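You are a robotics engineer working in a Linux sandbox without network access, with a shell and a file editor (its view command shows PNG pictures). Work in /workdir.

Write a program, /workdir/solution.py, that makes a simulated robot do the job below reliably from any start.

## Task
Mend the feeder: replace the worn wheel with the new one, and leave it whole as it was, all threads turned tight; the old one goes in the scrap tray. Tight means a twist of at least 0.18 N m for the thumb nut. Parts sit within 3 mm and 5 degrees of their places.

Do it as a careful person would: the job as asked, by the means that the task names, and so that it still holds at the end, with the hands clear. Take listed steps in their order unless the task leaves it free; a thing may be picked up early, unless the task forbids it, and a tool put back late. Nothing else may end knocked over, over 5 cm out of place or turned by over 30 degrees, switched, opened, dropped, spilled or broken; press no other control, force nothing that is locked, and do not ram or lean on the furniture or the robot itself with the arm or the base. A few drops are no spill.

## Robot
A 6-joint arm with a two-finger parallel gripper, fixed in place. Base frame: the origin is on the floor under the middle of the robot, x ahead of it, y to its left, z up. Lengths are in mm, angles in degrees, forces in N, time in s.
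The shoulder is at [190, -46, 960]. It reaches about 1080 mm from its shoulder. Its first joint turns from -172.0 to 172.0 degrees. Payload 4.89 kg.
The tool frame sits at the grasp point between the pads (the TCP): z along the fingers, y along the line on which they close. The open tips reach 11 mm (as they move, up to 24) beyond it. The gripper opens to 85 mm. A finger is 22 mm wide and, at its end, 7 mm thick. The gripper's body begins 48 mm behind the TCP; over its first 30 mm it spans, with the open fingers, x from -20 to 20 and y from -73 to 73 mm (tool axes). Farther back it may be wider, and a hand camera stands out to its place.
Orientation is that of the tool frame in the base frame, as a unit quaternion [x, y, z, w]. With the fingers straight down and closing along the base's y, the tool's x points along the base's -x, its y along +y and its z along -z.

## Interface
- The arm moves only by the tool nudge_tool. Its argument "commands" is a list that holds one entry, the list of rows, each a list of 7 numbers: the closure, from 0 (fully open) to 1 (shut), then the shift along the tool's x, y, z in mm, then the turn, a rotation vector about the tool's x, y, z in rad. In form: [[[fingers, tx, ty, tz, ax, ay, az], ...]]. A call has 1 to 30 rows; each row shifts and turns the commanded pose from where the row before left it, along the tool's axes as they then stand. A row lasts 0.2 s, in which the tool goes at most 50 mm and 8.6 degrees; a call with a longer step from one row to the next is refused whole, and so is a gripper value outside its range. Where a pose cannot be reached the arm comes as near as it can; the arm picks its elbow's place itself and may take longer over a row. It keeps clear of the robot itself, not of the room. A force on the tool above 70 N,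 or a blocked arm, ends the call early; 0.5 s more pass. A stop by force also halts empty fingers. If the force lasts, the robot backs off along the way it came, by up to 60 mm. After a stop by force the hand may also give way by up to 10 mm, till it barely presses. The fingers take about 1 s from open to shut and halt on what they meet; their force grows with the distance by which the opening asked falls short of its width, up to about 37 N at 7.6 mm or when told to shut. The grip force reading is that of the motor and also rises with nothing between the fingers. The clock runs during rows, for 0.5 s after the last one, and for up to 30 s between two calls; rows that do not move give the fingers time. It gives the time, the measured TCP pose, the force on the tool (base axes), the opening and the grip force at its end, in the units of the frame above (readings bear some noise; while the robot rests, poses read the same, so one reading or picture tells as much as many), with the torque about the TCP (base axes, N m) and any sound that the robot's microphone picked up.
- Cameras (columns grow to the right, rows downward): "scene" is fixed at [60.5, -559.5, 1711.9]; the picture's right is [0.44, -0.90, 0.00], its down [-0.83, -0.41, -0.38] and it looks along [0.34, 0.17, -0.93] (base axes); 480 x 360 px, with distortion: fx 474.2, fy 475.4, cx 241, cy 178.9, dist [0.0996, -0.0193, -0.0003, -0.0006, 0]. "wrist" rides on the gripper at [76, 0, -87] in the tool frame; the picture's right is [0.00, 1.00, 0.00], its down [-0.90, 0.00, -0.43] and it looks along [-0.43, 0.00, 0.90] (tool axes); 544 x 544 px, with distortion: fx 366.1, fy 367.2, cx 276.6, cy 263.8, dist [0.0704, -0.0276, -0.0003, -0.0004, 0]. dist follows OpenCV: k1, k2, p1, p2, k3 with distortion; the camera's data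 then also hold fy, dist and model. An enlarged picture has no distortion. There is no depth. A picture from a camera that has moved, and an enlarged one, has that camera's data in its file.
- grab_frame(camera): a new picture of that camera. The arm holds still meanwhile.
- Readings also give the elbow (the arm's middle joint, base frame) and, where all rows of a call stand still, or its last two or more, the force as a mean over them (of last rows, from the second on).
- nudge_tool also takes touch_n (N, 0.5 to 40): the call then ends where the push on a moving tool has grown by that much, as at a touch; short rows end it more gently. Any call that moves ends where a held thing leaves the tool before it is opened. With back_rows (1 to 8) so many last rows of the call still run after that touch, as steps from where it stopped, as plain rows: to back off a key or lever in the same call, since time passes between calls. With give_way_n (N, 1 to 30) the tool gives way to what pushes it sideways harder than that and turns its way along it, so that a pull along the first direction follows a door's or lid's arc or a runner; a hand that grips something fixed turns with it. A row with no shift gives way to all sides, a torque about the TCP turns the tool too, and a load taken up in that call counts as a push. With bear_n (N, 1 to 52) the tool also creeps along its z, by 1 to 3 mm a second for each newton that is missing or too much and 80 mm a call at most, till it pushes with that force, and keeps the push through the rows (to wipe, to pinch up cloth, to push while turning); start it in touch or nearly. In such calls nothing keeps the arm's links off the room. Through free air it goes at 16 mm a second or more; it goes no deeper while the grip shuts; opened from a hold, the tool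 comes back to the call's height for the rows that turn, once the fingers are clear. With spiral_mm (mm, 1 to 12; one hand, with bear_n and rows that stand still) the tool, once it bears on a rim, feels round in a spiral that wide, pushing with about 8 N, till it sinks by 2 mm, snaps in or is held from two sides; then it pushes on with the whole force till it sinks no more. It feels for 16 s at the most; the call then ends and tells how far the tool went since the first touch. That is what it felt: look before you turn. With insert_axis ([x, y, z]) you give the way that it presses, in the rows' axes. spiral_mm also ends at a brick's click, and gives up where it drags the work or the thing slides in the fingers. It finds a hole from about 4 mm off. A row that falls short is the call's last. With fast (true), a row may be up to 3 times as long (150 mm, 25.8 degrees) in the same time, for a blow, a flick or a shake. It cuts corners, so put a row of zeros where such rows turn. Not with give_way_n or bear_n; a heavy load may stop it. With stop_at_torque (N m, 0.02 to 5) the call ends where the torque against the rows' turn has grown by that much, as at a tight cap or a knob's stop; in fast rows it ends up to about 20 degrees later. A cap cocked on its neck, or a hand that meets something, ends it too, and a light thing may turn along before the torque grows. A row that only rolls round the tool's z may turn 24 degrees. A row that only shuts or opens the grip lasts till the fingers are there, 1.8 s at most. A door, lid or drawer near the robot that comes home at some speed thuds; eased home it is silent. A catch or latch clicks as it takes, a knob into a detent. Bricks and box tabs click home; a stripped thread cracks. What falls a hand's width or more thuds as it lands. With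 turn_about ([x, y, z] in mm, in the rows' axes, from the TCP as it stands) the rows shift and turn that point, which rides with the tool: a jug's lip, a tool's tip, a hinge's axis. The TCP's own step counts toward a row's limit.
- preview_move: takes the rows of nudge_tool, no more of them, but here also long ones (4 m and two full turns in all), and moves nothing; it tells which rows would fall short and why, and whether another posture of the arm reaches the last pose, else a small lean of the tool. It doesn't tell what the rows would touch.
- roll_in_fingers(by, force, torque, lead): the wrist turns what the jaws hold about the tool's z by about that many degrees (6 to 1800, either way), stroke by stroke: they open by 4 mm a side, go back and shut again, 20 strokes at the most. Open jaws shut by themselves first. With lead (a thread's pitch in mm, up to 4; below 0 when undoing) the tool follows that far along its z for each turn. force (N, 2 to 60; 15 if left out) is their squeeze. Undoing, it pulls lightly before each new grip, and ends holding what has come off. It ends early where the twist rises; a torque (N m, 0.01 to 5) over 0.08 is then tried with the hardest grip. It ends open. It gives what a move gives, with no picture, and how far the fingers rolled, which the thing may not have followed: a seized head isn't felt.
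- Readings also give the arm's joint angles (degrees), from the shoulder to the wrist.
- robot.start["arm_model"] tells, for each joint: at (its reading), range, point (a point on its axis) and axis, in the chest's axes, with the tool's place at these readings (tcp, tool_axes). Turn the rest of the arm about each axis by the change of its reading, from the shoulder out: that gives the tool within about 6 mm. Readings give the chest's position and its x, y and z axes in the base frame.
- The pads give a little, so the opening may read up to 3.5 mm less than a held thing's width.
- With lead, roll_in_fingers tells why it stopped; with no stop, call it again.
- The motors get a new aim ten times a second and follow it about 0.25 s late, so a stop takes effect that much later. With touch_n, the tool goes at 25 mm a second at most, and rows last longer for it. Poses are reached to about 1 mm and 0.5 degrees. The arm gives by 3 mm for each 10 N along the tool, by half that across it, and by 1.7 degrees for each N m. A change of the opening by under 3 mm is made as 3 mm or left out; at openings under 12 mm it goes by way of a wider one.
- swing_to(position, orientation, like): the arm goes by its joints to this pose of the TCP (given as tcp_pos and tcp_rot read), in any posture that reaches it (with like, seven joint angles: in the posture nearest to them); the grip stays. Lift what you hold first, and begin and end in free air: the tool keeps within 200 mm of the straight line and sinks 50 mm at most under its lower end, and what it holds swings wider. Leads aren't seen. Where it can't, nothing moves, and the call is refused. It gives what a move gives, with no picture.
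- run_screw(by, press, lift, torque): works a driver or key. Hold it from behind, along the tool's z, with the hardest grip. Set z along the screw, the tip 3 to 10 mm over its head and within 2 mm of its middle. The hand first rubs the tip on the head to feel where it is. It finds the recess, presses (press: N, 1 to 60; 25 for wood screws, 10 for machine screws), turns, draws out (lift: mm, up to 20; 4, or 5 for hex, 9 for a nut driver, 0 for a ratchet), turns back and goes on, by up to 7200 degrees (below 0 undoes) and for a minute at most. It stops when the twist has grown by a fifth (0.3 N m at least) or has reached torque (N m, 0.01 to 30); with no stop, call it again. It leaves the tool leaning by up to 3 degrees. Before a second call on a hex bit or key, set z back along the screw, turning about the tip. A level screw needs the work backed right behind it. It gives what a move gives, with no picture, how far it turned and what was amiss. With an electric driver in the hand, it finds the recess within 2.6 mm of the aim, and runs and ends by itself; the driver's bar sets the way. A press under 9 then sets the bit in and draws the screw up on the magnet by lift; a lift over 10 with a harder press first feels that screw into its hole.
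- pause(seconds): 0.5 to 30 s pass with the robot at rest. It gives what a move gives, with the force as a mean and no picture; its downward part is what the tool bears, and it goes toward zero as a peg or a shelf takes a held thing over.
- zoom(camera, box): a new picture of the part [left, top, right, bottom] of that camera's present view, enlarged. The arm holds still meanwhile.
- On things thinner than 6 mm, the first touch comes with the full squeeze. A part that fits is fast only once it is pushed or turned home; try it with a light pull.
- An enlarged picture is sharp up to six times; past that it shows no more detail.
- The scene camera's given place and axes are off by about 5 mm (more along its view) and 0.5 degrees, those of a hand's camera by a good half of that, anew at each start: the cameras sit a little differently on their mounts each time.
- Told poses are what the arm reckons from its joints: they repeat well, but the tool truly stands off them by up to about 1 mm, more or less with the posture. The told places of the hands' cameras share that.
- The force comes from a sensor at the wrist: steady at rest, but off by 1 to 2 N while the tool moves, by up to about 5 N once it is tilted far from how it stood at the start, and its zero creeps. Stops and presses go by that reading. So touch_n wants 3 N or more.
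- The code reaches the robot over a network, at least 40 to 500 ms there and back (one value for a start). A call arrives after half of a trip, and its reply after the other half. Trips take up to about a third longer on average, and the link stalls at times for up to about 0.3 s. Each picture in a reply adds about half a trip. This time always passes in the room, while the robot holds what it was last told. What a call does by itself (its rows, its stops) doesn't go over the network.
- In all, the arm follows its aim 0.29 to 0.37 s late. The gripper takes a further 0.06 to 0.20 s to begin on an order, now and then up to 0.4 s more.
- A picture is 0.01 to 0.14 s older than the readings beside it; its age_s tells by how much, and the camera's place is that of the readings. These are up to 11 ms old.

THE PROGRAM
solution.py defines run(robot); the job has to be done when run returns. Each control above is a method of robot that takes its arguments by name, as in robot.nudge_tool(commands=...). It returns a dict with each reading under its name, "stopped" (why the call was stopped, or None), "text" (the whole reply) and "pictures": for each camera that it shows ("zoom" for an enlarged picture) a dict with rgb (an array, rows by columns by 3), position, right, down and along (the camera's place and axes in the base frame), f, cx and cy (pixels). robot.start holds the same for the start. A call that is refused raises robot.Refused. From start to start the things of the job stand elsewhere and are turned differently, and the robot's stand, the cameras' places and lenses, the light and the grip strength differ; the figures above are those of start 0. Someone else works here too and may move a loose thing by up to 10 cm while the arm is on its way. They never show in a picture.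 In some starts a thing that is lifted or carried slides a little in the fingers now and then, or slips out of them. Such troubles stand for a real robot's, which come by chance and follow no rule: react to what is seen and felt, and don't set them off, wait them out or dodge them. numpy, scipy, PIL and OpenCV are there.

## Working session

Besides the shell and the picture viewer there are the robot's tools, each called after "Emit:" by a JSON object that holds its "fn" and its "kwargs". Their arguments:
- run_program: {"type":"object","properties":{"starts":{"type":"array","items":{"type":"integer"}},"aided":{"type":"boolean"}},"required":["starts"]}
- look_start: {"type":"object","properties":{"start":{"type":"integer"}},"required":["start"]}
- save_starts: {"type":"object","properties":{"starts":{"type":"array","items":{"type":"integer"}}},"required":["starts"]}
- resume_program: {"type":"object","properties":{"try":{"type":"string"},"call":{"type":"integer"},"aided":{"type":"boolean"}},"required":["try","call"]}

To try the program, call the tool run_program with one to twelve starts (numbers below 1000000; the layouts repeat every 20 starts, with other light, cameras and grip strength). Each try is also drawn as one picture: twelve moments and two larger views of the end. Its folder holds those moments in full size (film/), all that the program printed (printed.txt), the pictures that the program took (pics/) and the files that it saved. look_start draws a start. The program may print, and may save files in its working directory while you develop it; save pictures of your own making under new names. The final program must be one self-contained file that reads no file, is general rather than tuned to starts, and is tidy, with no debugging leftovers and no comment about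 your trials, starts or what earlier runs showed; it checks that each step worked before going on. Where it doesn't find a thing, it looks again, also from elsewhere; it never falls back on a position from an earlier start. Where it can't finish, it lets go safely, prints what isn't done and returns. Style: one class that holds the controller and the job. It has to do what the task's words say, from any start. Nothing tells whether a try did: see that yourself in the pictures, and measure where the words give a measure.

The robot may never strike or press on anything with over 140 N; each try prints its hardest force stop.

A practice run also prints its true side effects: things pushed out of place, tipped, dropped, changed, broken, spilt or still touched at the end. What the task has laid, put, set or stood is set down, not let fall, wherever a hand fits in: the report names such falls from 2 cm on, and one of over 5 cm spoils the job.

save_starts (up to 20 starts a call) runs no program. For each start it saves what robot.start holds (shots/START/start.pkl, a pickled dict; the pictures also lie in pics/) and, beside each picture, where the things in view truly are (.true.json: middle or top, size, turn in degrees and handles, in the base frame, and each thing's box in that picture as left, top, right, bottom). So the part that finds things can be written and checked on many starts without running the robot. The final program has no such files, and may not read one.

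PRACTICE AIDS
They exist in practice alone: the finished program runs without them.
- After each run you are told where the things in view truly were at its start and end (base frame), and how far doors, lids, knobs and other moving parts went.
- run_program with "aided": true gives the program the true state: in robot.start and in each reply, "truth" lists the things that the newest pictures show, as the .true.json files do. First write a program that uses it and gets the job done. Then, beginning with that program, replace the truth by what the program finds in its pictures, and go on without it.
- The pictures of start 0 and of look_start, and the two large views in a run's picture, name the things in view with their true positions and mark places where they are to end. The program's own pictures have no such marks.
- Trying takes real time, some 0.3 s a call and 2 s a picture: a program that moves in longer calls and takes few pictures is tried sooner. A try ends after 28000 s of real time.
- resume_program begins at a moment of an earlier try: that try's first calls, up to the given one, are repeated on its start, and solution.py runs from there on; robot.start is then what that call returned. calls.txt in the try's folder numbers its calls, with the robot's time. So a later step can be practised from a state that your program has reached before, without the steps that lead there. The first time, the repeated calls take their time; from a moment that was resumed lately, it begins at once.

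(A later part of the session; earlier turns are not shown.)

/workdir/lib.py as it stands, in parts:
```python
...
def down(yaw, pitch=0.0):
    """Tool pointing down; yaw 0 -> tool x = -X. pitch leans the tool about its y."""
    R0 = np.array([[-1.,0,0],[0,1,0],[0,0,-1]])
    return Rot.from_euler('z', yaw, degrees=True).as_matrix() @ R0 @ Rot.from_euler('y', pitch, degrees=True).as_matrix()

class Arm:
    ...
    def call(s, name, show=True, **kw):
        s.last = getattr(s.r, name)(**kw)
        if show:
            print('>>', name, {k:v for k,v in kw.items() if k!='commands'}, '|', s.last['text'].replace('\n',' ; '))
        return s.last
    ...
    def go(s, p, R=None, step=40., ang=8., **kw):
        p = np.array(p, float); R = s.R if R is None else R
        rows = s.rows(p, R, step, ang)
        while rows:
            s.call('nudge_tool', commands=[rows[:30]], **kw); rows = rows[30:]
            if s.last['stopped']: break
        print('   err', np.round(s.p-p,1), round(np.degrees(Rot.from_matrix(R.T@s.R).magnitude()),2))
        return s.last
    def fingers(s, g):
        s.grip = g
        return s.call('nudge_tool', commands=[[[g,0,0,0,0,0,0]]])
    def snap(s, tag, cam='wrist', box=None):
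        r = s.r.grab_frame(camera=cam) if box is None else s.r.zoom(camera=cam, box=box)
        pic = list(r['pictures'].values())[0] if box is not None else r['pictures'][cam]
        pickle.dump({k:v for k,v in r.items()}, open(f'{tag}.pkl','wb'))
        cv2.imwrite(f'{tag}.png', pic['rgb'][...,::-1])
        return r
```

View /workdir/pics/m1.png

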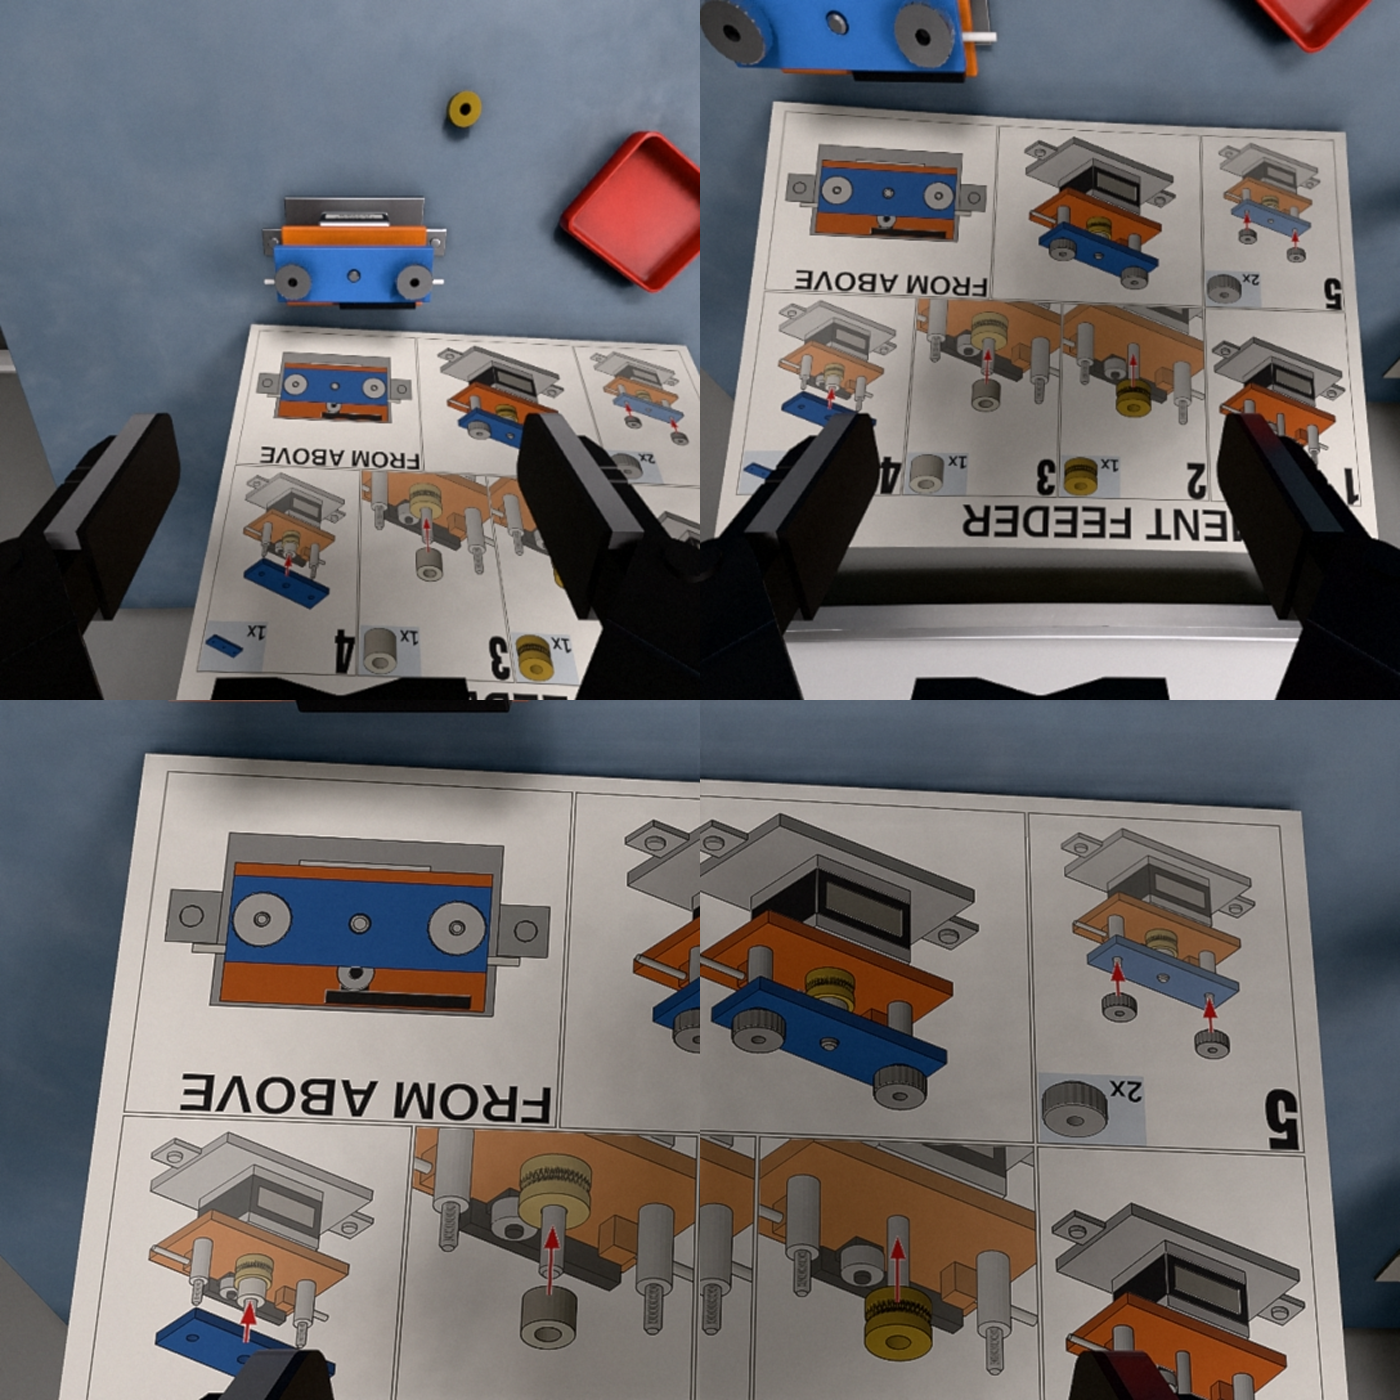

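View /workdir/pics/m2.png

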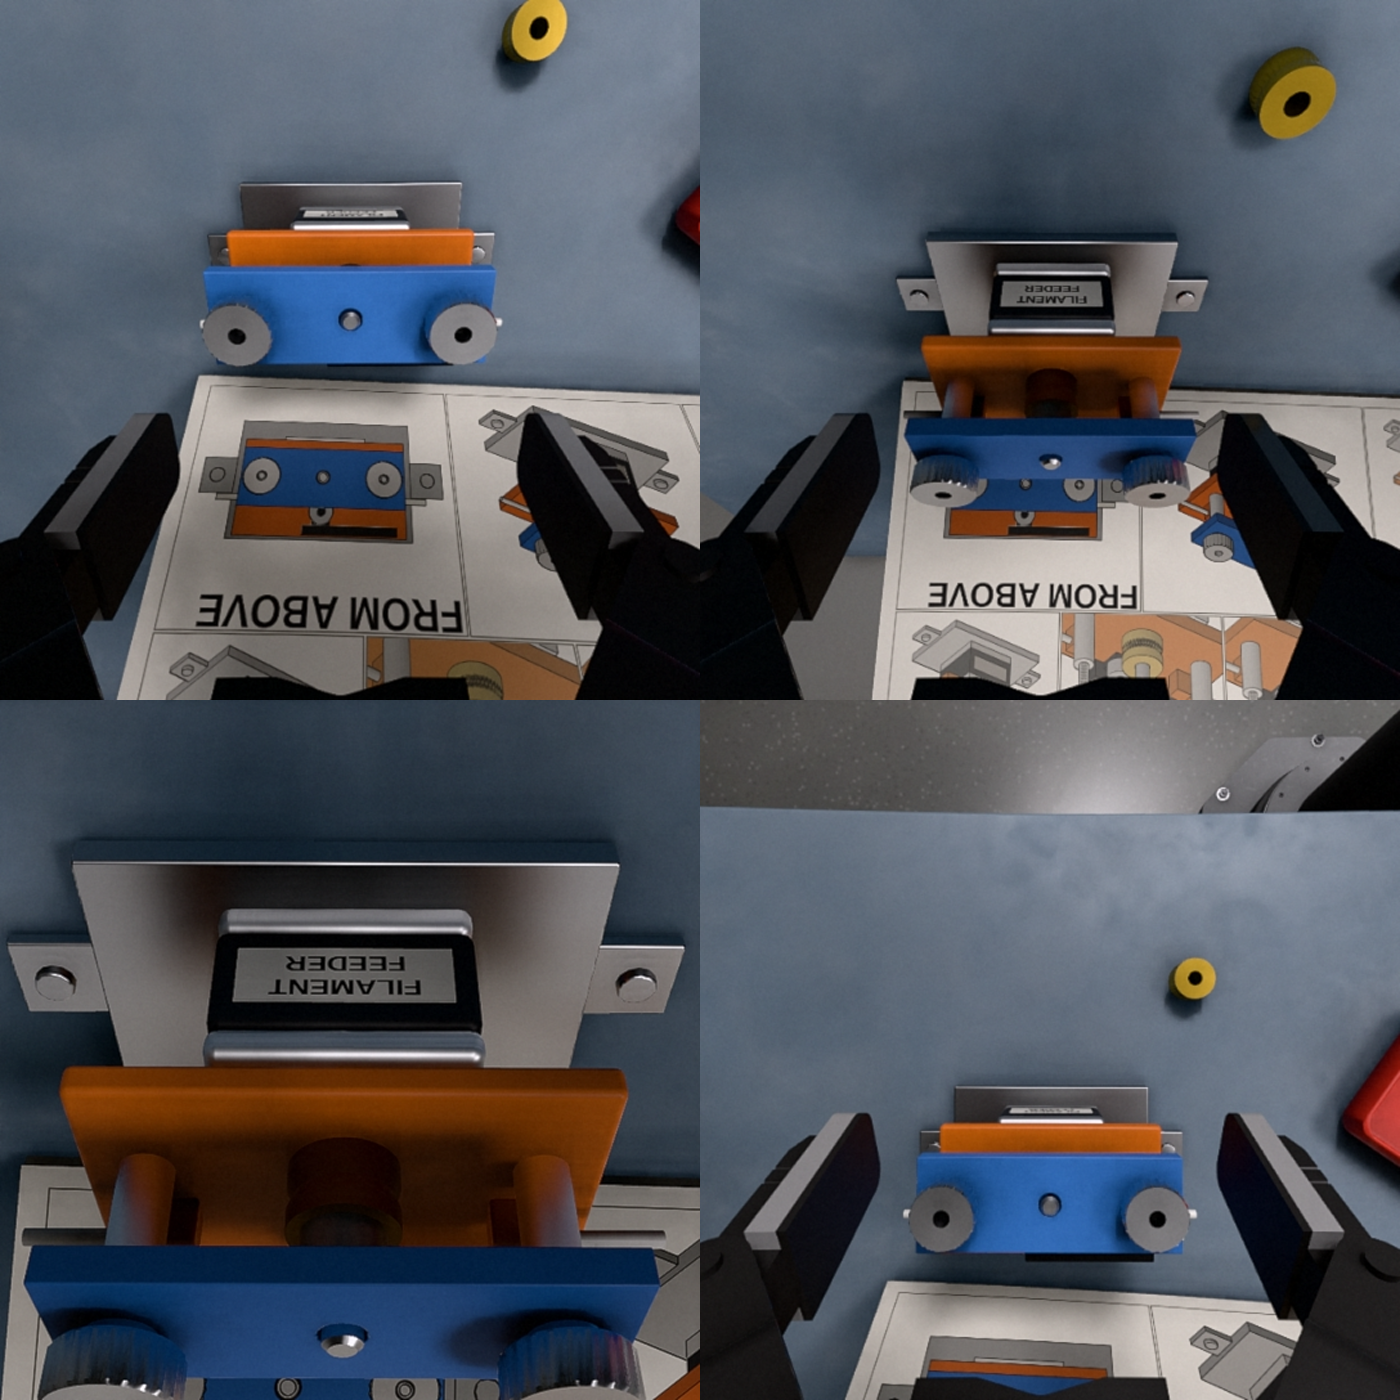

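```bash
cd /workdir; sed -i "s/print('>>', name, {k:v for k,v in kw.items() if k!='commands'}, '|', s.last\['text'\].replace('\\\\n',' ; '))/print('>>', name, {k:v for k,v in kw.items() if k!='commands'}, '|', ' ; '.join(l for l in s.last['text'].split('\\\\n') if not l.startswith(('chest','elbow'))))/" lib.py; grep -n "'>>'" lib.py
cat lib.py > solution.py; cat >> solution.py <<'E'

def run(robot):
    a = Arm(robot)
    F = np.array([455,-530,835.])
    a.go([F[0],F[1]+42,950], down(0))
    a.fingers(0.5)
    a.go([F[0],F[1]+42,880], down(0))
    a.go([F[0],F[1]+42,865], down(0), step=5, touch_n=5)
    a.snap('a_pre')
    a.call('roll_in_fingers', by=-360, force=30, torque=1.0, lead=-1.0)
    print({k:v for k,v in a.last.items() if k not in('text','truth')})
    r=a.snap('b_roll')
    print(r['truth'])
    a.call('roll_in_fingers', by=-720, force=20, lead=-1.0)
    r=a.snap('c_roll')
    print(r['truth'])
E
```

```text
19:            print('>>', name, {k:v for k,v in kw.items() if k!='commands'}, '|', ' ; '.join(l for l in s.last['text'].split('\n') if not l.startswith(('chest','elbow'))))
```

Emit:
{"fn": "run_program", "kwargs": {"starts": [0], "aided": true}}

```text
start 0: the program ran to its end; ended at 109 s after 9 calls; force stops 0; side effects: none; picture: runs/004_start0/film.png
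truly, at the start (base frame, mm): new wheel middle [350.0, -444.0, 748.0], turned -169.0 degrees; spacer bush middle [455.0, -530.0, 824.0], turned -90.0 degrees; feeder cover middle [455.0, -530.0, 835.0], turned -90.0 degrees; thumb nut middle [455.0, -488.0, 846.0], turned -90.0 degrees; thumb nut middle [455.0, -572.0, 846.0], turned -90.0 degrees; worn wheel middle [455.0, -530.0, 809.0], turned -90.0 degrees; scrap tray top [431.0, -285.0, 744.0], turned -124.0 degrees
truly, at the end (base frame, mm): new wheel middle [350.0, -444.0, 748.0], turned -169.0 degrees; feeder cover middle [455.0, -530.0, 835.0], turned -90.0 degrees; thumb nut middle [455.0, -488.0, 849.0], turned -90.0 degrees; thumb nut middle [455.0, -572.0, 846.0], turned -90.0 degrees; worn wheel middle [455.0, -530.0, 809.0], turned -90.0 degrees; feeder leaflet middle [641.0, -425.0, 873.0], turned -93.0 degrees; scrap tray middle [431.0, -285.0, 752.0], turned -124.0 degrees
, 'size': [26.0, 25.0, 15.0], 'yaw': -90.0, 'tilt': 0, 'foot_top_z': [840.0, 855.0]}, {'name': 'thumb nut', 'centre': [455.0, -572.0, 846.0], 'size': [26.0, 25.0, 15.0], 'yaw': -90.0, 'tilt': 0, 'foot_top_z': [839.0, 854.0]}, {'name': 'worn wheel', 'centre': [455.0, -530.0, 809.0], 'size': [24.0, 23.0, 16.0], 'yaw': -90.0, 'tilt': 0, 'foot_top_z': [801.0, 817.0]}, {'name': 'scrap tray', 'top': [431.0, -285.0, 744.0], 'size': [104.0, 84.0], 'yaw': -124.0}, {'name': 'feeder leaflet', 'centre': [641.0, -425.0, 873.0], 'size': [420.0, 193.0, 265.0], 'yaw': -93.0, 'tilt': 0, 'foot_top_z': [740.0, 1005.0]}, {'name': 'scrap tray', 'centre': [431.0, -285.0, 752.0], 'size': [110.0, 90.0, 25.0], 'yaw': -124.0, 'tilt': 0, 'foot_top_z': [740.0, 765.0]}, {'name': 'yellow plug', 'centre': [333.0, -73.0, 747.0], 'size': [16.0, 16.0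, 50.0], 'yaw': -180.0, 'tilt': 90, 'foot_top_z': [737.0, 758.0]}]
>> roll_in_fingers {'by': -720, 'force': 20, 'lead': -1.0} | time_s: 108.6 ; tcp_pos: [455.6, -487.9, 869.1] ; tcp_rot: [0.004, 1.0, -0.004, -0.006] ; force: [0.2, 0.1, 0.3] ; mean force: [0.13, 0.17, 0.24] ; moment: [-0.03, 0.03, 0.0] ; opening: 38.7 ; finger_force: 0.0 ; joint angles: [-63.0, 27.2, 0.0, 98.3, 125.6, 90.8, -62.4] ; fingers rolled: -720.0 ; strokes: 6
[{'name': 'new wheel', 'centre': [350.0, -444.0, 748.0], 'size': [24.0, 23.0, 16.0], 'yaw': -169.0, 'tilt': 0, 'foot_top_z': [740.0, 756.0]}, {'name': 'feeder cover', 'centre': [455.0, -530.0, 835.0], 'size': [112.0, 40.0, 8.0], 'yaw': -90.0, 'tilt': 0, 'foot_top_z': [831.0, 839.0]}, {'name': 'thumb nut', 'centre': [455.0, -488.0, 849.0], 'size': [26.0, 25.0, 15.0], 'yaw': -90.0, 'tilt': 0, 'foot_top_z': [842.0, 857.0]}, {'name': 'thumb nut', 'centre': [455.0, -572.0, 846.0], 'size': [26.0, 25.0, 15.0], 'yaw': -90.0, 'tilt': 0, 'foot_top_z': [839.0, 854.0]}, {'name': 'worn wheel', 'centre': [455.0, -530.0, 809.0], 'size': [24.0, 23.0, 16.0], 'yaw': -90.0, 'tilt': 0, 'foot_top_z': [801.0, 817.0]}, {'name': 'scrap tray', 'top': [431.0, -285.0, 744.0], 'size': [104.0, 84.0], 'yaw': -124.0}, {'name': 'feeder leaflet', 'centre': [641.0, -425.0, 873.0], 'size': [420.0, 193.0, 265.0], 'yaw': -93.0, 'tilt': 0, 'foot_top_z': [740.0, 1005.0]}, {'name': 'scrap tray', 'centre': [431.0, -285.0, 752.0], 'size': [110.0, 90.0, 25.0], 'yaw': -124.0, 'tilt': 0, 'foot_top_z': [740.0, 765.0]}, {'name': 'yellow plug', 'centre': [333.0, -73.0, 747.0], 'size': [16.0, 16.0, 50.0], 'yaw': -180.0, 'tilt': 90, 'foot_top_z': [737.0, 758.0]}]
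```

```bash
cd /workdir; cut -c1-900 runs/004_start0/printed.txt | grep -v "^\[{"; cat > mont.py <<'E'
import cv2, numpy as np, sys
# usage: mont.py out size cols files...
out,size,cols=sys.argv[1],int(sys.argv[2]),int(sys.argv[3])
ims=[]
for f in sys.argv[4:]:
    im=cv2.imread(f)
    if im is None: print('missing',f); continue
    k=size/max(im.shape[:2]); im=cv2.resize(im,None,fx=k,fy=k,interpolation=cv2.INTER_AREA if k<1 else cv2.INTER_CUBIC)
    c=np.zeros((size,size,3),np.uint8); c[:im.shape[0],:im.shape[1]]=im[:size,:size]
    cv2.putText(c,'/'.join(f.split('/')[-3:])[-38:],(3,13),0,0.42,(0,255,255),1)
    ims.append(c)
while len(ims)%cols: ims.append(np.zeros_like(ims[0]))
cv2.imwrite(out,np.vstack([np.hstack(ims[i:i+cols]) for i in range(0,len(ims),cols)]))
E
python3 mont.py pics/m1.png 544 2 runs/004_start0/a_pre.png runs/004_start0/c_roll.png
```

```text
>> nudge_tool {} | time_s: 3.6 ; tcp_pos: [455.1, -487.7, 949.6] ; tcp_rot: [-0.001, 1.0, -0.001, -0.001] ; force: [-0.1, 0.4, 0.3] ; moment: [-0.07, -0.03, 0.0] ; opening: 85.2 ; finger_force: 0.0 ; joint angles: [-63.3, 21.7, 0.0, 92.9, 114.6, 90.1, -63.3] ; joints allow a turn about the tool's z of: [230.0, -110.0]
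   err [ 0.1  0.3 -0.4] 0.2
>> nudge_tool {} | time_s: 5.4 ; tcp_pos: [454.7, -487.9, 949.8] ; tcp_rot: [-0.001, 1.0, 0.0, 0.0] ; force: [-0.1, 0.4, 0.0] ; mean force: [-0.1, 0.4, 0.13] ; moment: [-0.07, -0.02, 0.0] ; opening: 42.3 ; finger_force: 0.1 ; joint angles: [-63.3, 21.6, 0.0, 93.0, 114.6, 90.0, -63.4] ; joints allow a turn about the tool's z of: [230.0, -110.0]
>> nudge_tool {} | time_s: 6.8 ; tcp_pos: [455.4, -488.4, 880.7] ; tcp_rot: [-0.001, 1.0, 0.0, 0.0] ; force: [-0.1, -0.1, 0.0] ; moment: [0.0, -0.02, 0.0] ; opening: 42.3 ; finger_force: 0.2 ; joint angles: [-63.3, 26.3, 0.0, 97.6, 123.8, 90.0, -63.4] ; joints allow a turn about the tool's z of: [230.0, -110.0]
   err [ 0.4 -0.4  0.7] 0.11
>> nudge_tool {'touch_n': 5} | time_s: 8.5 ; tcp_pos: [455.2, -488.2, 864.7] ; tcp_rot: [0.004, 1.0, 0.0, 0.0] ; force: [0.1, -0.2, -0.1] ; moment: [0.01, 0.0, 0.0] ; opening: 42.3 ; finger_force: 0.0 ; joint angles: [-63.3, 27.5, 0.0, 98.4, 125.9, 90.0, -62.9] ; joints allow a turn about the tool's z of: [230.0, -110.0]
   err [ 0.2 -0.2 -0.3] 0.46
>> roll_in_fingers {'by': -360, 'force': 30, 'torque': 1.0, 'lead': -1.0} | time_s: 44.8 ; tcp_pos: [454.9, -487.8, 865.9] ; tcp_rot: [0.002, 1.0, 0.0, -0.002] ; force: [-0.2, 0.3, 0.1] ; mean force: [-0.09, 0.23, 0.23] ; moment: [-0.05, -0.03, -0.01] ; opening: 38.7 ; finger_force: 0.0 ; joint angles: [-63.3, 27.4, 0.0, 98.3, 125.6, 90.2, -63.1] ; fingers rolled: -360.0 ; strokes: 4
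{'stopped': None, 'time_s': 44.8, 'tcp_pos': [454.9, -487.8, 865.9], 'tcp_rot': [0.002, 1.0, 0.0, -0.002], 'force': [-0.2, 0.3, 0.1], 'mean force': [-0.09, 0.23, 0.23], 'moment': [-0.05, -0.03, -0.01], 'opening': 38.7, 'finger_force': 0.0, 'joint angles': [-63.3, 27.4, 0.0, 98.3, 125.6, 90.2, -63.1], 'elbow': [153.8, -172.1, 1337.0], 'chest position': [-0.0, 0.1, 960.0], 'chest axes': [[1.0, 0.0, 0.0], [0.0, 1.0, 0.0], [0.0, 0.0, 1.0]], 'fingers rolled': -360.0, 'strokes': 4, 'pictures': {}}
>> roll_in_fingers {'by': -720, 'force': 20, 'lead': -1.0} | time_s: 108.6 ; tcp_pos: [455.6, -487.9, 869.1] ; tcp_rot: [0.004, 1.0, -0.004, -0.006] ; force: [0.2, 0.1, 0.3] ; mean force: [0.13, 0.17, 0.24] ; moment: [-0.03, 0.03, 0.0] ; opening: 38.7 ; finger_force: 0.0 ; joint angles: [-63.0, 27.2, 0.0, 98.3, 125.6, 90.8, -62.4] ; fingers rolled: -720.0 ; strokes: 6
```

View /workdir/pics/m1.png

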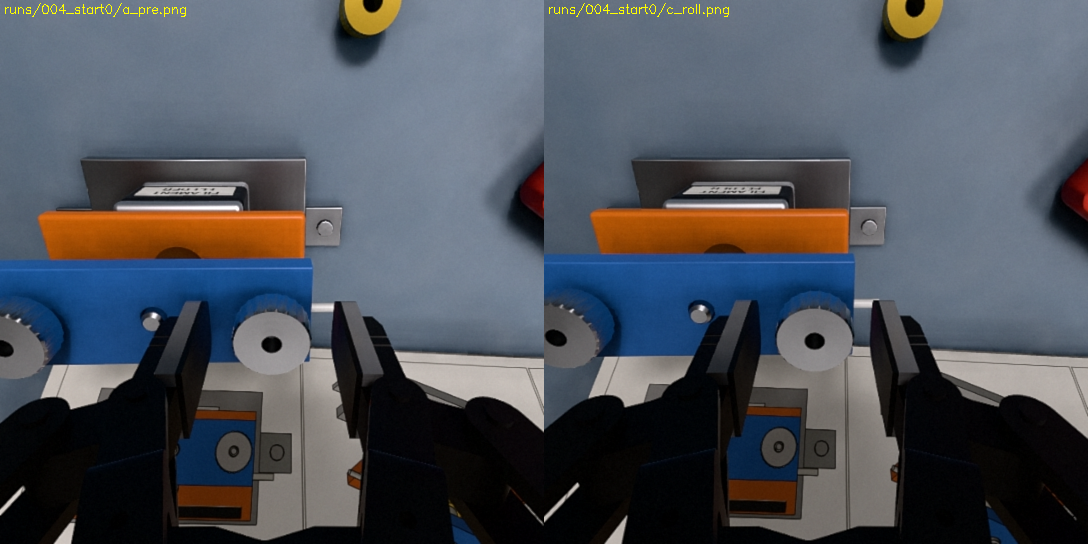

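```bash
cd /workdir; cat >> lib.py <<'E'
def tr(r, *names):
    for t in r.get('truth', []):
        if any(n in t['name'] for n in names): print('   T', t['name'], t.get('centre'), t.get('yaw'), t.get('tilt'), t.get('foot_top_z'))
E
cat lib.py > solution.py; cat >> solution.py <<'E'

def run(robot):
    a = Arm(robot)
    for i in range(3):
        t=time.time()
        a.call('roll_in_fingers', by=-1800, force=20, lead=-1.0)
        print({k:v for k,v in a.last.items() if k not in('text','truth')})
        r=a.snap(f'r{i}'); tr(r,'nut')
        if a.last['opening']<30: break
E
```

```text
(no output)
```

Emit:
{"fn": "resume_program", "kwargs": {"try": "runs/004_start0", "call": 9, "aided": true}}

```text
start 0: the program ran to its end; ended at 208 s after 4 calls; force stops 0; side effects: feeder nut is still touched; picture: runs/005_start0/film.png
truly, at the start (base frame, mm): new wheel middle [350.0, -444.0, 748.0], turned -169.0 degrees; spacer bush middle [455.0, -530.0, 824.0], turned -90.0 degrees; feeder cover middle [455.0, -530.0, 835.0], turned -90.0 degrees; thumb nut middle [455.0, -488.0, 846.0], turned -90.0 degrees; thumb nut middle [455.0, -572.0, 846.0], turned -90.0 degrees; worn wheel middle [455.0, -530.0, 809.0], turned -90.0 degrees; scrap tray top [431.0, -285.0, 744.0], turned -124.0 degrees
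truly, at the end (base frame, mm): new wheel middle [350.0, -444.0, 748.0], turned -169.0 degrees; spacer bush middle [455.0, -530.0, 824.0], turned -90.0 degrees; feeder cover middle [455.0, -530.0, 835.0], turned -90.0 degrees; thumb nut middle [455.0, -488.0, 857.0], turned -2.0 degrees; thumb nut middle [455.0, -572.0, 846.0], turned -90.0 degrees; scrap tray top [431.0, -285.0, 744.0], turned -124.0 degrees; feeder leaflet middle [641.0, -425.0, 873.0], turned -93.0 degrees; scrap tray middle [431.0, -285.0, 752.0], turned -124.0 degrees
>> roll_in_fingers {'by': -1800, 'force': 20, 'lead': -1.0} | time_s: 173.8 ; tcp_pos: [455.0, -487.2, 871.9] ; tcp_rot: [-0.701, 0.713, -0.007, -0.002] ; force: [-0.1, 0.2, -0.1] ; mean force: [0.01, 0.07, 0.04] ; moment: [-0.05, -0.01, 0.0] ; opening: 38.7 ; finger_force: 0.0 ; joint angles: [-63.3, 26.6, 0.0, 98.9, 126.3, 90.0, -152.4] ; fingers rolled: -810.0 ; strokes: 6
{'stopped': None, 'time_s': 173.8, 'tcp_pos': [455.0, -487.2, 871.9], 'tcp_rot': [-0.701, 0.713, -0.007, -0.002], 'force': [-0.1, 0.2, -0.1], 'mean force': [0.01, 0.07, 0.04], 'moment': [-0.05, -0.01, 0.0], 'opening': 38.7, 'finger_force': 0.0, 'joint angles': [-63.3, 26.6, 0.0, 98.9, 126.3, 90.0, -152.4], 'elbow': [152.0, -167.0, 1340.0], 'chest position': [-0.0, 0.1, 960.0], 'chest axes': [[1.0, 0.0, 0.0], [0.0, 1.0, 0.0], [0.0, 0.0, 1.0]], 'fingers rolled': -810.0, 'strokes': 6, 'pictures': {}}
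   T thumb nut [455.0, -488.0, 852.0] -1.0 0 [844.0, 859.0]
   T thumb nut [455.0, -572.0, 846.0] -90.0 0 [839.0, 854.0]
>> roll_in_fingers {'by': -1800, 'force': 20, 'lead': -1.0} | time_s: 207.2 ; tcp_pos: [455.1, -487.9, 877.5] ; tcp_rot: [-0.701, 0.713, -0.006, -0.001] ; force: [-0.1, 0.3, -0.7] ; moment: [-0.06, -0.02, -0.01] ; opening: 26.1 ; finger_force: 37.3 ; joint angles: [-63.4, 26.2, 0.0, 98.4, 125.4, 89.9, -152.4] ; fingers rolled: -360.0 ; strokes: 3 ; stopped: it has come off its thread and is still held
{'stopped': 'it has come off its thread and is still held', 'time_s': 207.2, 'tcp_pos': [455.1, -487.9, 877.5], 'tcp_rot': [-0.701, 0.713, -0.006, -0.001], 'force': [-0.1, 0.3, -0.7], 'moment': [-0.06, -0.02, -0.01], 'opening': 26.1, 'finger_force': 37.3, 'joint angles': [-63.4, 26.2, 0.0, 98.4, 125.4, 89.9, -152.4], 'elbow': [150.2, -164.9, 1341.2], 'chest position': [-0.0, 0.1, 960.0], 'chest axes': [[1.0, 0.0, 0.0], [0.0, 1.0, 0.0], [0.0, 0.0, 1.0]], 'fingers rolled': -360.0, 'strokes': 3, 'pictures': {}}
   T thumb nut [455.0, -488.0, 857.0] -2.0 1 [850.0, 865.0]
   T thumb nut [455.0, -572.0, 846.0] -90.0 0 [839.0, 854.0]
```

```bash
cd /workdir; d=$(ls -d runs/* | tail -1); cat $d/printed.txt | cut -c1-900; cat $d/calls.txt
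```

```text
>> roll_in_fingers {'by': -1800, 'force': 20, 'lead': -1.0} | time_s: 173.8 ; tcp_pos: [455.0, -487.2, 871.9] ; tcp_rot: [-0.701, 0.713, -0.007, -0.002] ; force: [-0.1, 0.2, -0.1] ; mean force: [0.01, 0.07, 0.04] ; moment: [-0.05, -0.01, 0.0] ; opening: 38.7 ; finger_force: 0.0 ; joint angles: [-63.3, 26.6, 0.0, 98.9, 126.3, 90.0, -152.4] ; fingers rolled: -810.0 ; strokes: 6
{'stopped': None, 'time_s': 173.8, 'tcp_pos': [455.0, -487.2, 871.9], 'tcp_rot': [-0.701, 0.713, -0.007, -0.002], 'force': [-0.1, 0.2, -0.1], 'mean force': [0.01, 0.07, 0.04], 'moment': [-0.05, -0.01, 0.0], 'opening': 38.7, 'finger_force': 0.0, 'joint angles': [-63.3, 26.6, 0.0, 98.9, 126.3, 90.0, -152.4], 'elbow': [152.0, -167.0, 1340.0], 'chest position': [-0.0, 0.1, 960.0], 'chest axes': [[1.0, 0.0, 0.0], [0.0, 1.0, 0.0], [0.0, 0.0, 1.0]], 'fingers rolled': -810.0, 'strokes': 6, 'pictures': {}}
   T thumb nut [455.0, -488.0, 852.0] -1.0 0 [844.0, 859.0]
   T thumb nut [455.0, -572.0, 846.0] -90.0 0 [839.0, 854.0]
>> roll_in_fingers {'by': -1800, 'force': 20, 'lead': -1.0} | time_s: 207.2 ; tcp_pos: [455.1, -487.9, 877.5] ; tcp_rot: [-0.701, 0.713, -0.006, -0.001] ; force: [-0.1, 0.3, -0.7] ; moment: [-0.06, -0.02, -0.01] ; opening: 26.1 ; finger_force: 37.3 ; joint angles: [-63.4, 26.2, 0.0, 98.4, 125.4, 89.9, -152.4] ; fingers rolled: -360.0 ; strokes: 3 ; stopped: it has come off its thread and is still held
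{'stopped': 'it has come off its thread and is still held', 'time_s': 207.2, 'tcp_pos': [455.1, -487.9, 877.5], 'tcp_rot': [-0.701, 0.713, -0.006, -0.001], 'force': [-0.1, 0.3, -0.7], 'moment': [-0.06, -0.02, -0.01], 'opening': 26.1, 'finger_force': 37.3, 'joint angles': [-63.4, 26.2, 0.0, 98.4, 125.4, 89.9, -152.4], 'elbow': [150.2, -164.9, 1341.2], 'chest position': [-0.0, 0.1, 960.0], 'chest axes': [[1.0, 0.0, 0.0], [0.0, 1.0, 0.0], [0.0, 0.0, 1.0]], 'fingers rolled': -360.0, 'strokes': 3, 'pictures': {}}
   T thumb nut [455.0, -488.0, 857.0] -2.0 1 [850.0, 865.0]
   T thumb nut [455.0, -572.0, 846.0] -90.0 0 [839.0, 854.0]
1 3.6 s nudge_tool
2 5.4 s nudge_tool
3 6.8 s nudge_tool
4 8.5 s nudge_tool
5 8.9 s grab_frame
6 44.8 s roll_in_fingers
7 45.1 s grab_frame
8 108.6 s roll_in_fingers
9 108.9 s grab_frame
10 173.8 s roll_in_fingers
11 174.1 s grab_frame
12 207.2 s roll_in_fingers
13 207.5 s grab_frame
```

```bash
cd /workdir; cat lib.py > solution.py; cat >> solution.py <<'E'

def mm(w): return float(np.clip(1-w/85.,0,1))
def run(robot):
    a = Arm(robot); a.grip=1.0
    F = np.array([455,-530,835.])
    a.go(a.p+[0,0,25], step=10)
    a.go([340,-560,905], down(0))
    r=a.snap('nut_held'); tr(r,'nut')
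    a.snap('nut_heldz', box=[200,270,340,410])
    a.go([340,-560,775], down(0))
    a.go([340,-560,755], down(0), step=2, touch_n=4)
    tr(a.snap('nut_down'),'nut')
    a.fingers(mm(40))
    a.go([340,-560,900], down(0))
    a.go([455,-572,900], down(-200+90))
    a.go([455,-572,900], down(-220))
    a.go([455,-572,865], down(-220), step=10)
    for k in range(4):
        a.fingers(1.0)
        n=13
        a.call('nudge_tool', commands=[[[1.0,0,0,-24/360,0,0,-np.radians(23.99)]]*n])
        a.fingers(mm(34))
        a.call('nudge_tool', commands=[[[mm(34),0,0,0,0,0,np.radians(23.99)]]*n])
    tr(a.snap('own'),'nut')
E
```

```text
(no output)
```

Emit:
{"fn": "resume_program", "kwargs": {"try": "runs/005_start0", "call": 13, "aided": true}}

```text
start 0: the program ran to its end; ended at 273 s after 29 calls; force stops 0; side effects: none; picture: runs/006_start0/film.png
truly, at the start (base frame, mm): new wheel middle [350.0, -444.0, 748.0], turned -169.0 degrees; spacer bush middle [455.0, -530.0, 824.0], turned -90.0 degrees; feeder cover middle [455.0, -530.0, 835.0], turned -90.0 degrees; thumb nut middle [455.0, -488.0, 846.0], turned -90.0 degrees; thumb nut middle [455.0, -572.0, 846.0], turned -90.0 degrees; worn wheel middle [455.0, -530.0, 809.0], turned -90.0 degrees; scrap tray top [431.0, -285.0, 744.0], turned -124.0 degrees
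truly, at the end (base frame, mm): new wheel middle [350.0, -444.0, 748.0], turned -169.0 degrees; spacer bush middle [455.0, -530.0, 824.0], turned -90.0 degrees; feeder cover middle [455.0, -530.0, 835.0], turned -90.0 degrees; thumb nut middle [340.0, -560.0, 747.0], turned -91.0 degrees; thumb nut middle [455.0, -572.0, 850.0], turned 78.0 degrees; worn wheel middle [455.0, -530.0, 809.0], turned -90.0 degrees; feeder leaflet middle [641.0, -425.0, 873.0], turned -93.0 degrees; scrap tray middle [431.0, -285.0, 752.0], turned -124.0 degrees
oints allow a turn about the tool's z of: [20.0, -320.0]
>> nudge_tool {} | time_s: 256.9 ; tcp_pos: [455.1, -571.6, 868.5] ; tcp_rot: [0.719, -0.695, 0.0, 0.0] ; force: [0.1, -0.1, -0.7] ; moment: [0.0, 0.02, -0.02] ; opening: 24.9 ; finger_force: 37.0 ; joint angles: [-66.5, 35.0, 0.0, 85.4, 120.3, 90.0, -158.4] ; joints allow a turn about the tool's z of: [330.0, -10.0]
>> nudge_tool {} | time_s: 258.3 ; tcp_pos: [455.1, -571.6, 868.5] ; tcp_rot: [0.719, -0.695, 0.0, 0.0] ; force: [0.2, -0.1, -0.6] ; mean force: [0.2, -0.1, -0.58] ; moment: [0.0, 0.02, 0.0] ; opening: 33.9 ; finger_force: 0.1 ; joint angles: [-66.5, 35.0, 0.0, 85.3, 120.3, 90.0, -158.5] ; joints allow a turn about the tool's z of: [330.0, -10.0]
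>> nudge_tool {} | time_s: 261.9 ; tcp_pos: [455.0, -571.8, 868.7] ; tcp_rot: [0.94, -0.342, 0.0, 0.001] ; force: [0.0, 0.1, -0.4] ; moment: [-0.03, 0.0, 0.0] ; opening: 33.9 ; finger_force: 0.0 ; joint angles: [-66.5, 35.0, 0.0, 85.3, 120.3, 90.0, 153.5] ; joints allow a turn about the tool's z of: [20.0, -320.0]
>> nudge_tool {} | time_s: 263.4 ; tcp_pos: [455.1, -571.7, 868.6] ; tcp_rot: [0.94, -0.34, 0.0, 0.0] ; force: [0.4, 0.5, -0.5] ; mean force: [0.22, 0.31, -0.32] ; moment: [-0.02, 0.02, 0.0] ; opening: 26.1 ; finger_force: 36.6 ; joint angles: [-66.5, 35.0, 0.0, 85.3, 120.3, 90.0, 153.4] ; joints allow a turn about the tool's z of: [20.0, -320.0]
>> nudge_tool {} | time_s: 267.0 ; tcp_pos: [455.1, -571.9, 869.5] ; tcp_rot: [0.721, -0.693, 0.0, 0.0] ; force: [0.3, 0.2, -3.4] ; moment: [-0.06, 0.04, -0.02] ; opening: 26.1 ; finger_force: 37.2 ; joint angles: [-66.5, 34.9, 0.0, 85.3, 120.2, 90.0, -158.7] ; joints allow a turn about the tool's z of: [330.0, -10.0]
>> nudge_tool {} | time_s: 268.4 ; tcp_pos: [455.3, -572.1, 869.9] ; tcp_rot: [0.721, -0.693, 0.0, 0.0] ; force: [0.2, 0.3, -0.5] ; mean force: [0.14, 0.28, -1.12] ; moment: [-0.07, 0.03, 0.0] ; opening: 34.8 ; finger_force: 0.0 ; joint angles: [-66.5, 34.9, 0.0, 85.2, 120.1, 90.0, -158.7] ; joints allow a turn about the tool's z of: [330.0, -10.0]
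>> nudge_tool {} | time_s: 272.0 ; tcp_pos: [455.0, -572.1, 869.9] ; tcp_rot: [0.94, -0.341, 0.001, 0.0] ; force: [0.3, 0.2, -0.3] ; moment: [-0.03, 0.04, 0.01] ; opening: 34.8 ; finger_force: 0.0 ; joint angles: [-66.5, 34.8, 0.0, 85.3, 120.3, 90.0, 153.5] ; joints allow a turn about the tool's z of: [20.0, -320.0]
   T thumb nut [340.0, -560.0, 747.0] -91.0 0 [740.0, 755.0]
   T thumb nut [455.0, -572.0, 850.0] 78.0 0 [842.0, 857.0]
```

```bash
cd /workdir; d=$(ls -d runs/* | tail -1); cat $d/printed.txt | sed 's/; joints allow[^]]*]//' | cut -c1-500;  python3 mont.py pics/m1.png 544 2 $d/nut_held.png $d/nut_heldz.png $d/nut_down.png $d/own.png
```

```text
>> nudge_tool {} | time_s: 209.3 ; tcp_pos: [455.0, -487.5, 903.3] ; tcp_rot: [-0.702, 0.713, -0.006, -0.001] ; force: [-0.1, 0.6, -0.7] ; moment: [-0.09, -0.03, -0.01] ; opening: 26.1 ; finger_force: 36.5 ; joint angles: [-63.4, 24.3, 0.0, 96.9, 122.0, 89.9, -152.4] 
   err [-0.2  0.6  0.7] 0.0
>> nudge_tool {} | time_s: 212.7 ; tcp_pos: [340.1, -560.4, 904.1] ; tcp_rot: [0.002, 1.0, -0.001, -0.002] ; force: [0.0, 0.4, -0.4] ; moment: [-0.06, 0.01, 0.0] ; opening: 26.1 ; finger_force: 36.6 ; joint angles: [-75.7, 24.4, 0.0, 96.5, 120.9, 90.2, -75.6] 
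   err [ 0.1 -0.4 -0.9] 0.34
   T thumb nut [340.0, -560.0, 884.0] -91.0 1 [876.0, 892.0]
   T thumb nut [455.0, -572.0, 846.0] -90.0 0 [839.0, 854.0]
>> nudge_tool {} | time_s: 215.5 ; tcp_pos: [341.2, -559.4, 775.0] ; tcp_rot: [0.0, 1.0, 0.001, 0.003] ; force: [0.4, 0.4, 0.0] ; moment: [-0.07, 0.05, 0.01] ; opening: 26.1 ; finger_force: 37.0 ; joint angles: [-75.8, 35.5, 0.0, 102.1, 137.5, 89.7, -75.8] 
   err [1.2 0.6 0. ] 0.36
>> nudge_tool {'touch_n': 4} | time_s: 217.7 ; tcp_pos: [340.2, -560.5, 767.7] ; tcp_rot: [0.0, 1.0, 0.001, 0.002] ; force: [-0.1, 0.6, 0.7] ; moment: [-0.07, -0.01, 0.02] ; opening: 26.1 ; finger_force: 37.1 ; joint angles: [-75.9, 36.3, 0.0, 102.0, 138.2, 89.7, -75.9]  ; stopped in row 7: the force on the tool changed by as much as was asked; the commanded pose now lies on the row's line, as far along as the tool got
   err [ 0.2 -0.5 12.7] 0.26
   T thumb nut [340.0, -560.0, 748.0] -91.0 1 [740.0, 755.0]
   T thumb nut [455.0, -572.0, 846.0] -90.0 0 [839.0, 854.0]
>> nudge_tool {} | time_s: 219.8 ; tcp_pos: [340.2, -560.4, 767.7] ; tcp_rot: [0.0, 1.0, 0.001, 0.003] ; force: [0.0, 0.3, 0.2] ; mean force: [-0.09, 0.44, 0.22] ; moment: [-0.04, 0.0, 0.01] ; opening: 39.9 ; finger_force: 0.0 ; joint angles: [-75.9, 36.3, 0.0, 102.0, 138.3, 89.7, -75.9] 
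>> nudge_tool {} | time_s: 221.6 ; tcp_pos: [340.3, -559.8, 900.6] ; tcp_rot: [0.0, 1.0, 0.001, -0.003] ; force: [0.1, 0.5, -0.3] ; moment: [-0.08, 0.01, -0.01] ; opening: 39.9 ; finger_force: 0.1 ; joint angles: [-75.6, 24.7, 0.0, 96.6, 121.1, 90.3, -75.6] 
   err [0.3 0.2 0.6] 0.36
>> nudge_tool {} | time_s: 225.4 ; tcp_pos: [455.6, -571.6, 899.7] ; tcp_rot: [0.818, 0.575, -0.001, 0.0] ; force: [0.1, 0.4, 0.1] ; moment: [-0.06, 0.0, 0.0] ; opening: 39.9 ; finger_force: 0.0 ; joint angles: [-66.4, 33.0, 0.0, 83.4, 116.4, 90.2, 43.4] 
   err [ 0.6  0.4 -0.3] 0.24
>> nudge_tool {} | time_s: 229.1 ; tcp_pos: [455.0, -572.2, 900.1] ; tcp_rot: [0.939, -0.344, 0.0, -0.001] ; force: [0.0, 0.6, -0.6] ; moment: [-0.11, 0.01, 0.0] ; opening: 39.9 ; finger_force: 0.0 ; joint angles: [-66.5, 33.0, 0.0, 83.4, 116.3, 89.9, 153.7] 
   err [ 0.  -0.2  0.1] 0.27
>> nudge_tool {} | time_s: 230.9 ; tcp_pos: [454.9, -572.3, 864.8] ; tcp_rot: [0.941, -0.338, 0.003, 0.001] ; force: [0.2, 0.4, 0.1] ; moment: [-0.07, 0.01, 0.01] ; opening: 39.6 ; finger_force: 0.2 ; joint angles: [-66.5, 35.1, 0.0, 85.8, 121.2, 89.9, 153.0] 
   err [-0.1 -0.3 -0.2] 0.6
>> nudge_tool {} | time_s: 232.8 ; tcp_pos: [455.0, -572.1, 864.8] ; tcp_rot: [0.941, -0.338, 0.003, 0.001] ; force: [1.3, 1.4, 0.9] ; mean force: [0.72, 0.67, 0.39] ; moment: [0.05, 0.09, 0.03] ; opening: 26.1 ; finger_force: 36.8 ; joint angles: [-66.5, 35.1, 0.0, 85.8, 121.2, 89.8, 153.0] 
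>> nudge_tool {} | time_s: 236.4 ; tcp_pos: [455.3, -571.9, 865.6] ; tcp_rot: [0.722, -0.692, 0.0, 0.0] ; force: [0.5, 0.0, -0.2] ; moment: [-0.05, 0.07, -0.03] ; opening: 26.1 ; finger_force: 36.6 ; joint angles: [-66.4, 35.2, 0.0, 85.4, 120.6, 90.0, -158.8] 
>> nudge_tool {} | time_s: 237.9 ; tcp_pos: [455.3, -571.9, 865.6] ; tcp_rot: [0.722, -0.692, 0.0, 0.0] ; force: [0.4, -0.1, 0.1] ; mean force: [0.35, -0.12, -0.05] ; moment: [-0.01, 0.05, -0.01] ; opening: 34.8 ; finger_force: 0.2 ; joint angles: [-66.4, 35.2, 0.0, 85.4, 120.6, 90.0, -158.8] 
>> nudge_tool {} | time_s: 241.5 ; tcp_pos: [454.9, -571.8, 865.6] ; tcp_rot: [0.94, -0.342, 0.001, 0.0] ; force: [0.1, 0.6, -0.4] ; moment: [-0.1, 0.01, 0.01] ; opening: 34.8 ; finger_force: 0.1 ; joint angles: [-66.5, 35.1, 0.0, 85.6, 120.8, 89.9, 153.5] 
>> nudge_tool {} | time_s: 243.1 ; tcp_pos: [455.1, -571.8, 865.9] ; tcp_rot: [0.94, -0.34, 0.001, 0.0] ; force: [0.8, 0.7, -0.2] ; mean force: [0.46, 0.73, -0.23] ; moment: [-0.06, 0.01, -0.01] ; opening: 25.5 ; finger_force: 36.8 ; joint angles: [-66.5, 35.1, 0.0, 85.6, 120.8, 89.9, 153.3] 
>> nudge_tool {} | time_s: 246.7 ; tcp_pos: [455.2, -572.0, 866.9] ; tcp_rot: [0.721, -0.693, 0.001, -0.001] ; force: [0.0, 1.0, -0.6] ; moment: [-0.07, -0.06, -0.01] ; opening: 25.5 ; finger_force: 36.7 ; joint angles: [-66.5, 35.1, 0.0, 85.4, 120.5, 89.9, -158.8] 
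>> nudge_tool {} | time_s: 248.2 ; tcp_pos: [455.2, -572.0, 866.9] ; tcp_rot: [0.721, -0.693, 0.001, -0.001] ; force: [-0.2, 0.4, -0.4] ; mean force: [-0.09, 0.54, -0.47] ; moment: [-0.08, -0.02, 0.01] ; opening: 34.5 ; finger_force: 0.0 ; joint angles: [-66.5, 35.1, 0.0, 85.4, 120.5, 89.9, -158.8] 
>> nudge_tool {} | time_s: 251.8 ; tcp_pos: [455.0, -572.2, 867.7] ; tcp_rot: [0.94, -0.34, 0.001, 0.001] ; force: [0.0, 0.5, -0.2] ; moment: [-0.08, 0.0, 0.0] ; opening: 34.5 ; finger_force: 0.0 ; joint angles: [-66.5, 35.0, 0.0, 85.5, 120.6, 89.9, 153.3] 
>> nudge_tool {} | time_s: 253.3 ; tcp_pos: [455.1, -571.8, 867.7] ; tcp_rot: [0.941, -0.34, 0.002, 0.001] ; force: [0.6, 1.1, 0.0] ; mean force: [0.38, 0.8, -0.26] ; moment: [-0.06, -0.02, -0.02] ; opening: 25.2 ; finger_force: 37.1 ; joint angles: [-66.5, 35.0, 0.0, 85.6, 120.7, 89.9, 153.2] 
>> nudge_tool {} | time_s: 256.9 ; tcp_pos: [455.1, -571.6, 868.5] ; tcp_rot: [0.719, -0.695, 0.0, 0.0] ; force: [0.1, -0.1, -0.7] ; moment: [0.0, 0.02, -0.02] ; opening: 24.9 ; finger_force: 37.0 ; joint angles: [-66.5, 35.0, 0.0, 85.4, 120.3, 90.0, -158.4] 
>> nudge_tool {} | time_s: 258.3 ; tcp_pos: [455.1, -571.6, 868.5] ; tcp_rot: [0.719, -0.695, 0.0, 0.0] ; force: [0.2, -0.1, -0.6] ; mean force: [0.2, -0.1, -0.58] ; moment: [0.0, 0.02, 0.0] ; opening: 33.9 ; finger_force: 0.1 ; joint angles: [-66.5, 35.0, 0.0, 85.3, 120.3, 90.0, -158.5] 
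>> nudge_tool {} | time_s: 261.9 ; tcp_pos: [455.0, -571.8, 868.7] ; tcp_rot: [0.94, -0.342, 0.0, 0.001] ; force: [0.0, 0.1, -0.4] ; moment: [-0.03, 0.0, 0.0] ; opening: 33.9 ; finger_force: 0.0 ; joint angles: [-66.5, 35.0, 0.0, 85.3, 120.3, 90.0, 153.5] 
>> nudge_tool {} | time_s: 263.4 ; tcp_pos: [455.1, -571.7, 868.6] ; tcp_rot: [0.94, -0.34, 0.0, 0.0] ; force: [0.4, 0.5, -0.5] ; mean force: [0.22, 0.31, -0.32] ; moment: [-0.02, 0.02, 0.0] ; opening: 26.1 ; finger_force: 36.6 ; joint angles: [-66.5, 35.0, 0.0, 85.3, 120.3, 90.0, 153.4] 
>> nudge_tool {} | time_s: 267.0 ; tcp_pos: [455.1, -571.9, 869.5] ; tcp_rot: [0.721, -0.693, 0.0, 0.0] ; force: [0.3, 0.2, -3.4] ; moment: [-0.06, 0.04, -0.02] ; opening: 26.1 ; finger_force: 37.2 ; joint angles: [-66.5, 34.9, 0.0, 85.3, 120.2, 90.0, -158.7] 
>> nudge_tool {} | time_s: 268.4 ; tcp_pos: [455.3, -572.1, 869.9] ; tcp_rot: [0.721, -0.693, 0.0, 0.0] ; force: [0.2, 0.3, -0.5] ; mean force: [0.14, 0.28, -1.12] ; moment: [-0.07, 0.03, 0.0] ; opening: 34.8 ; finger_force: 0.0 ; joint angles: [-66.5, 34.9, 0.0, 85.2, 120.1, 90.0, -158.7] 
>> nudge_tool {} | time_s: 272.0 ; tcp_pos: [455.0, -572.1, 869.9] ; tcp_rot: [0.94, -0.341, 0.001, 0.0] ; force: [0.3, 0.2, -0.3] ; moment: [-0.03, 0.04, 0.01] ; opening: 34.8 ; finger_force: 0.0 ; joint angles: [-66.5, 34.8, 0.0, 85.3, 120.3, 90.0, 153.5] 
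   T thumb nut [340.0, -560.0, 747.0] -91.0 0 [740.0, 755.0]
   T thumb nut [455.0, -572.0, 850.0] 78.0 0 [842.0, 857.0]
```

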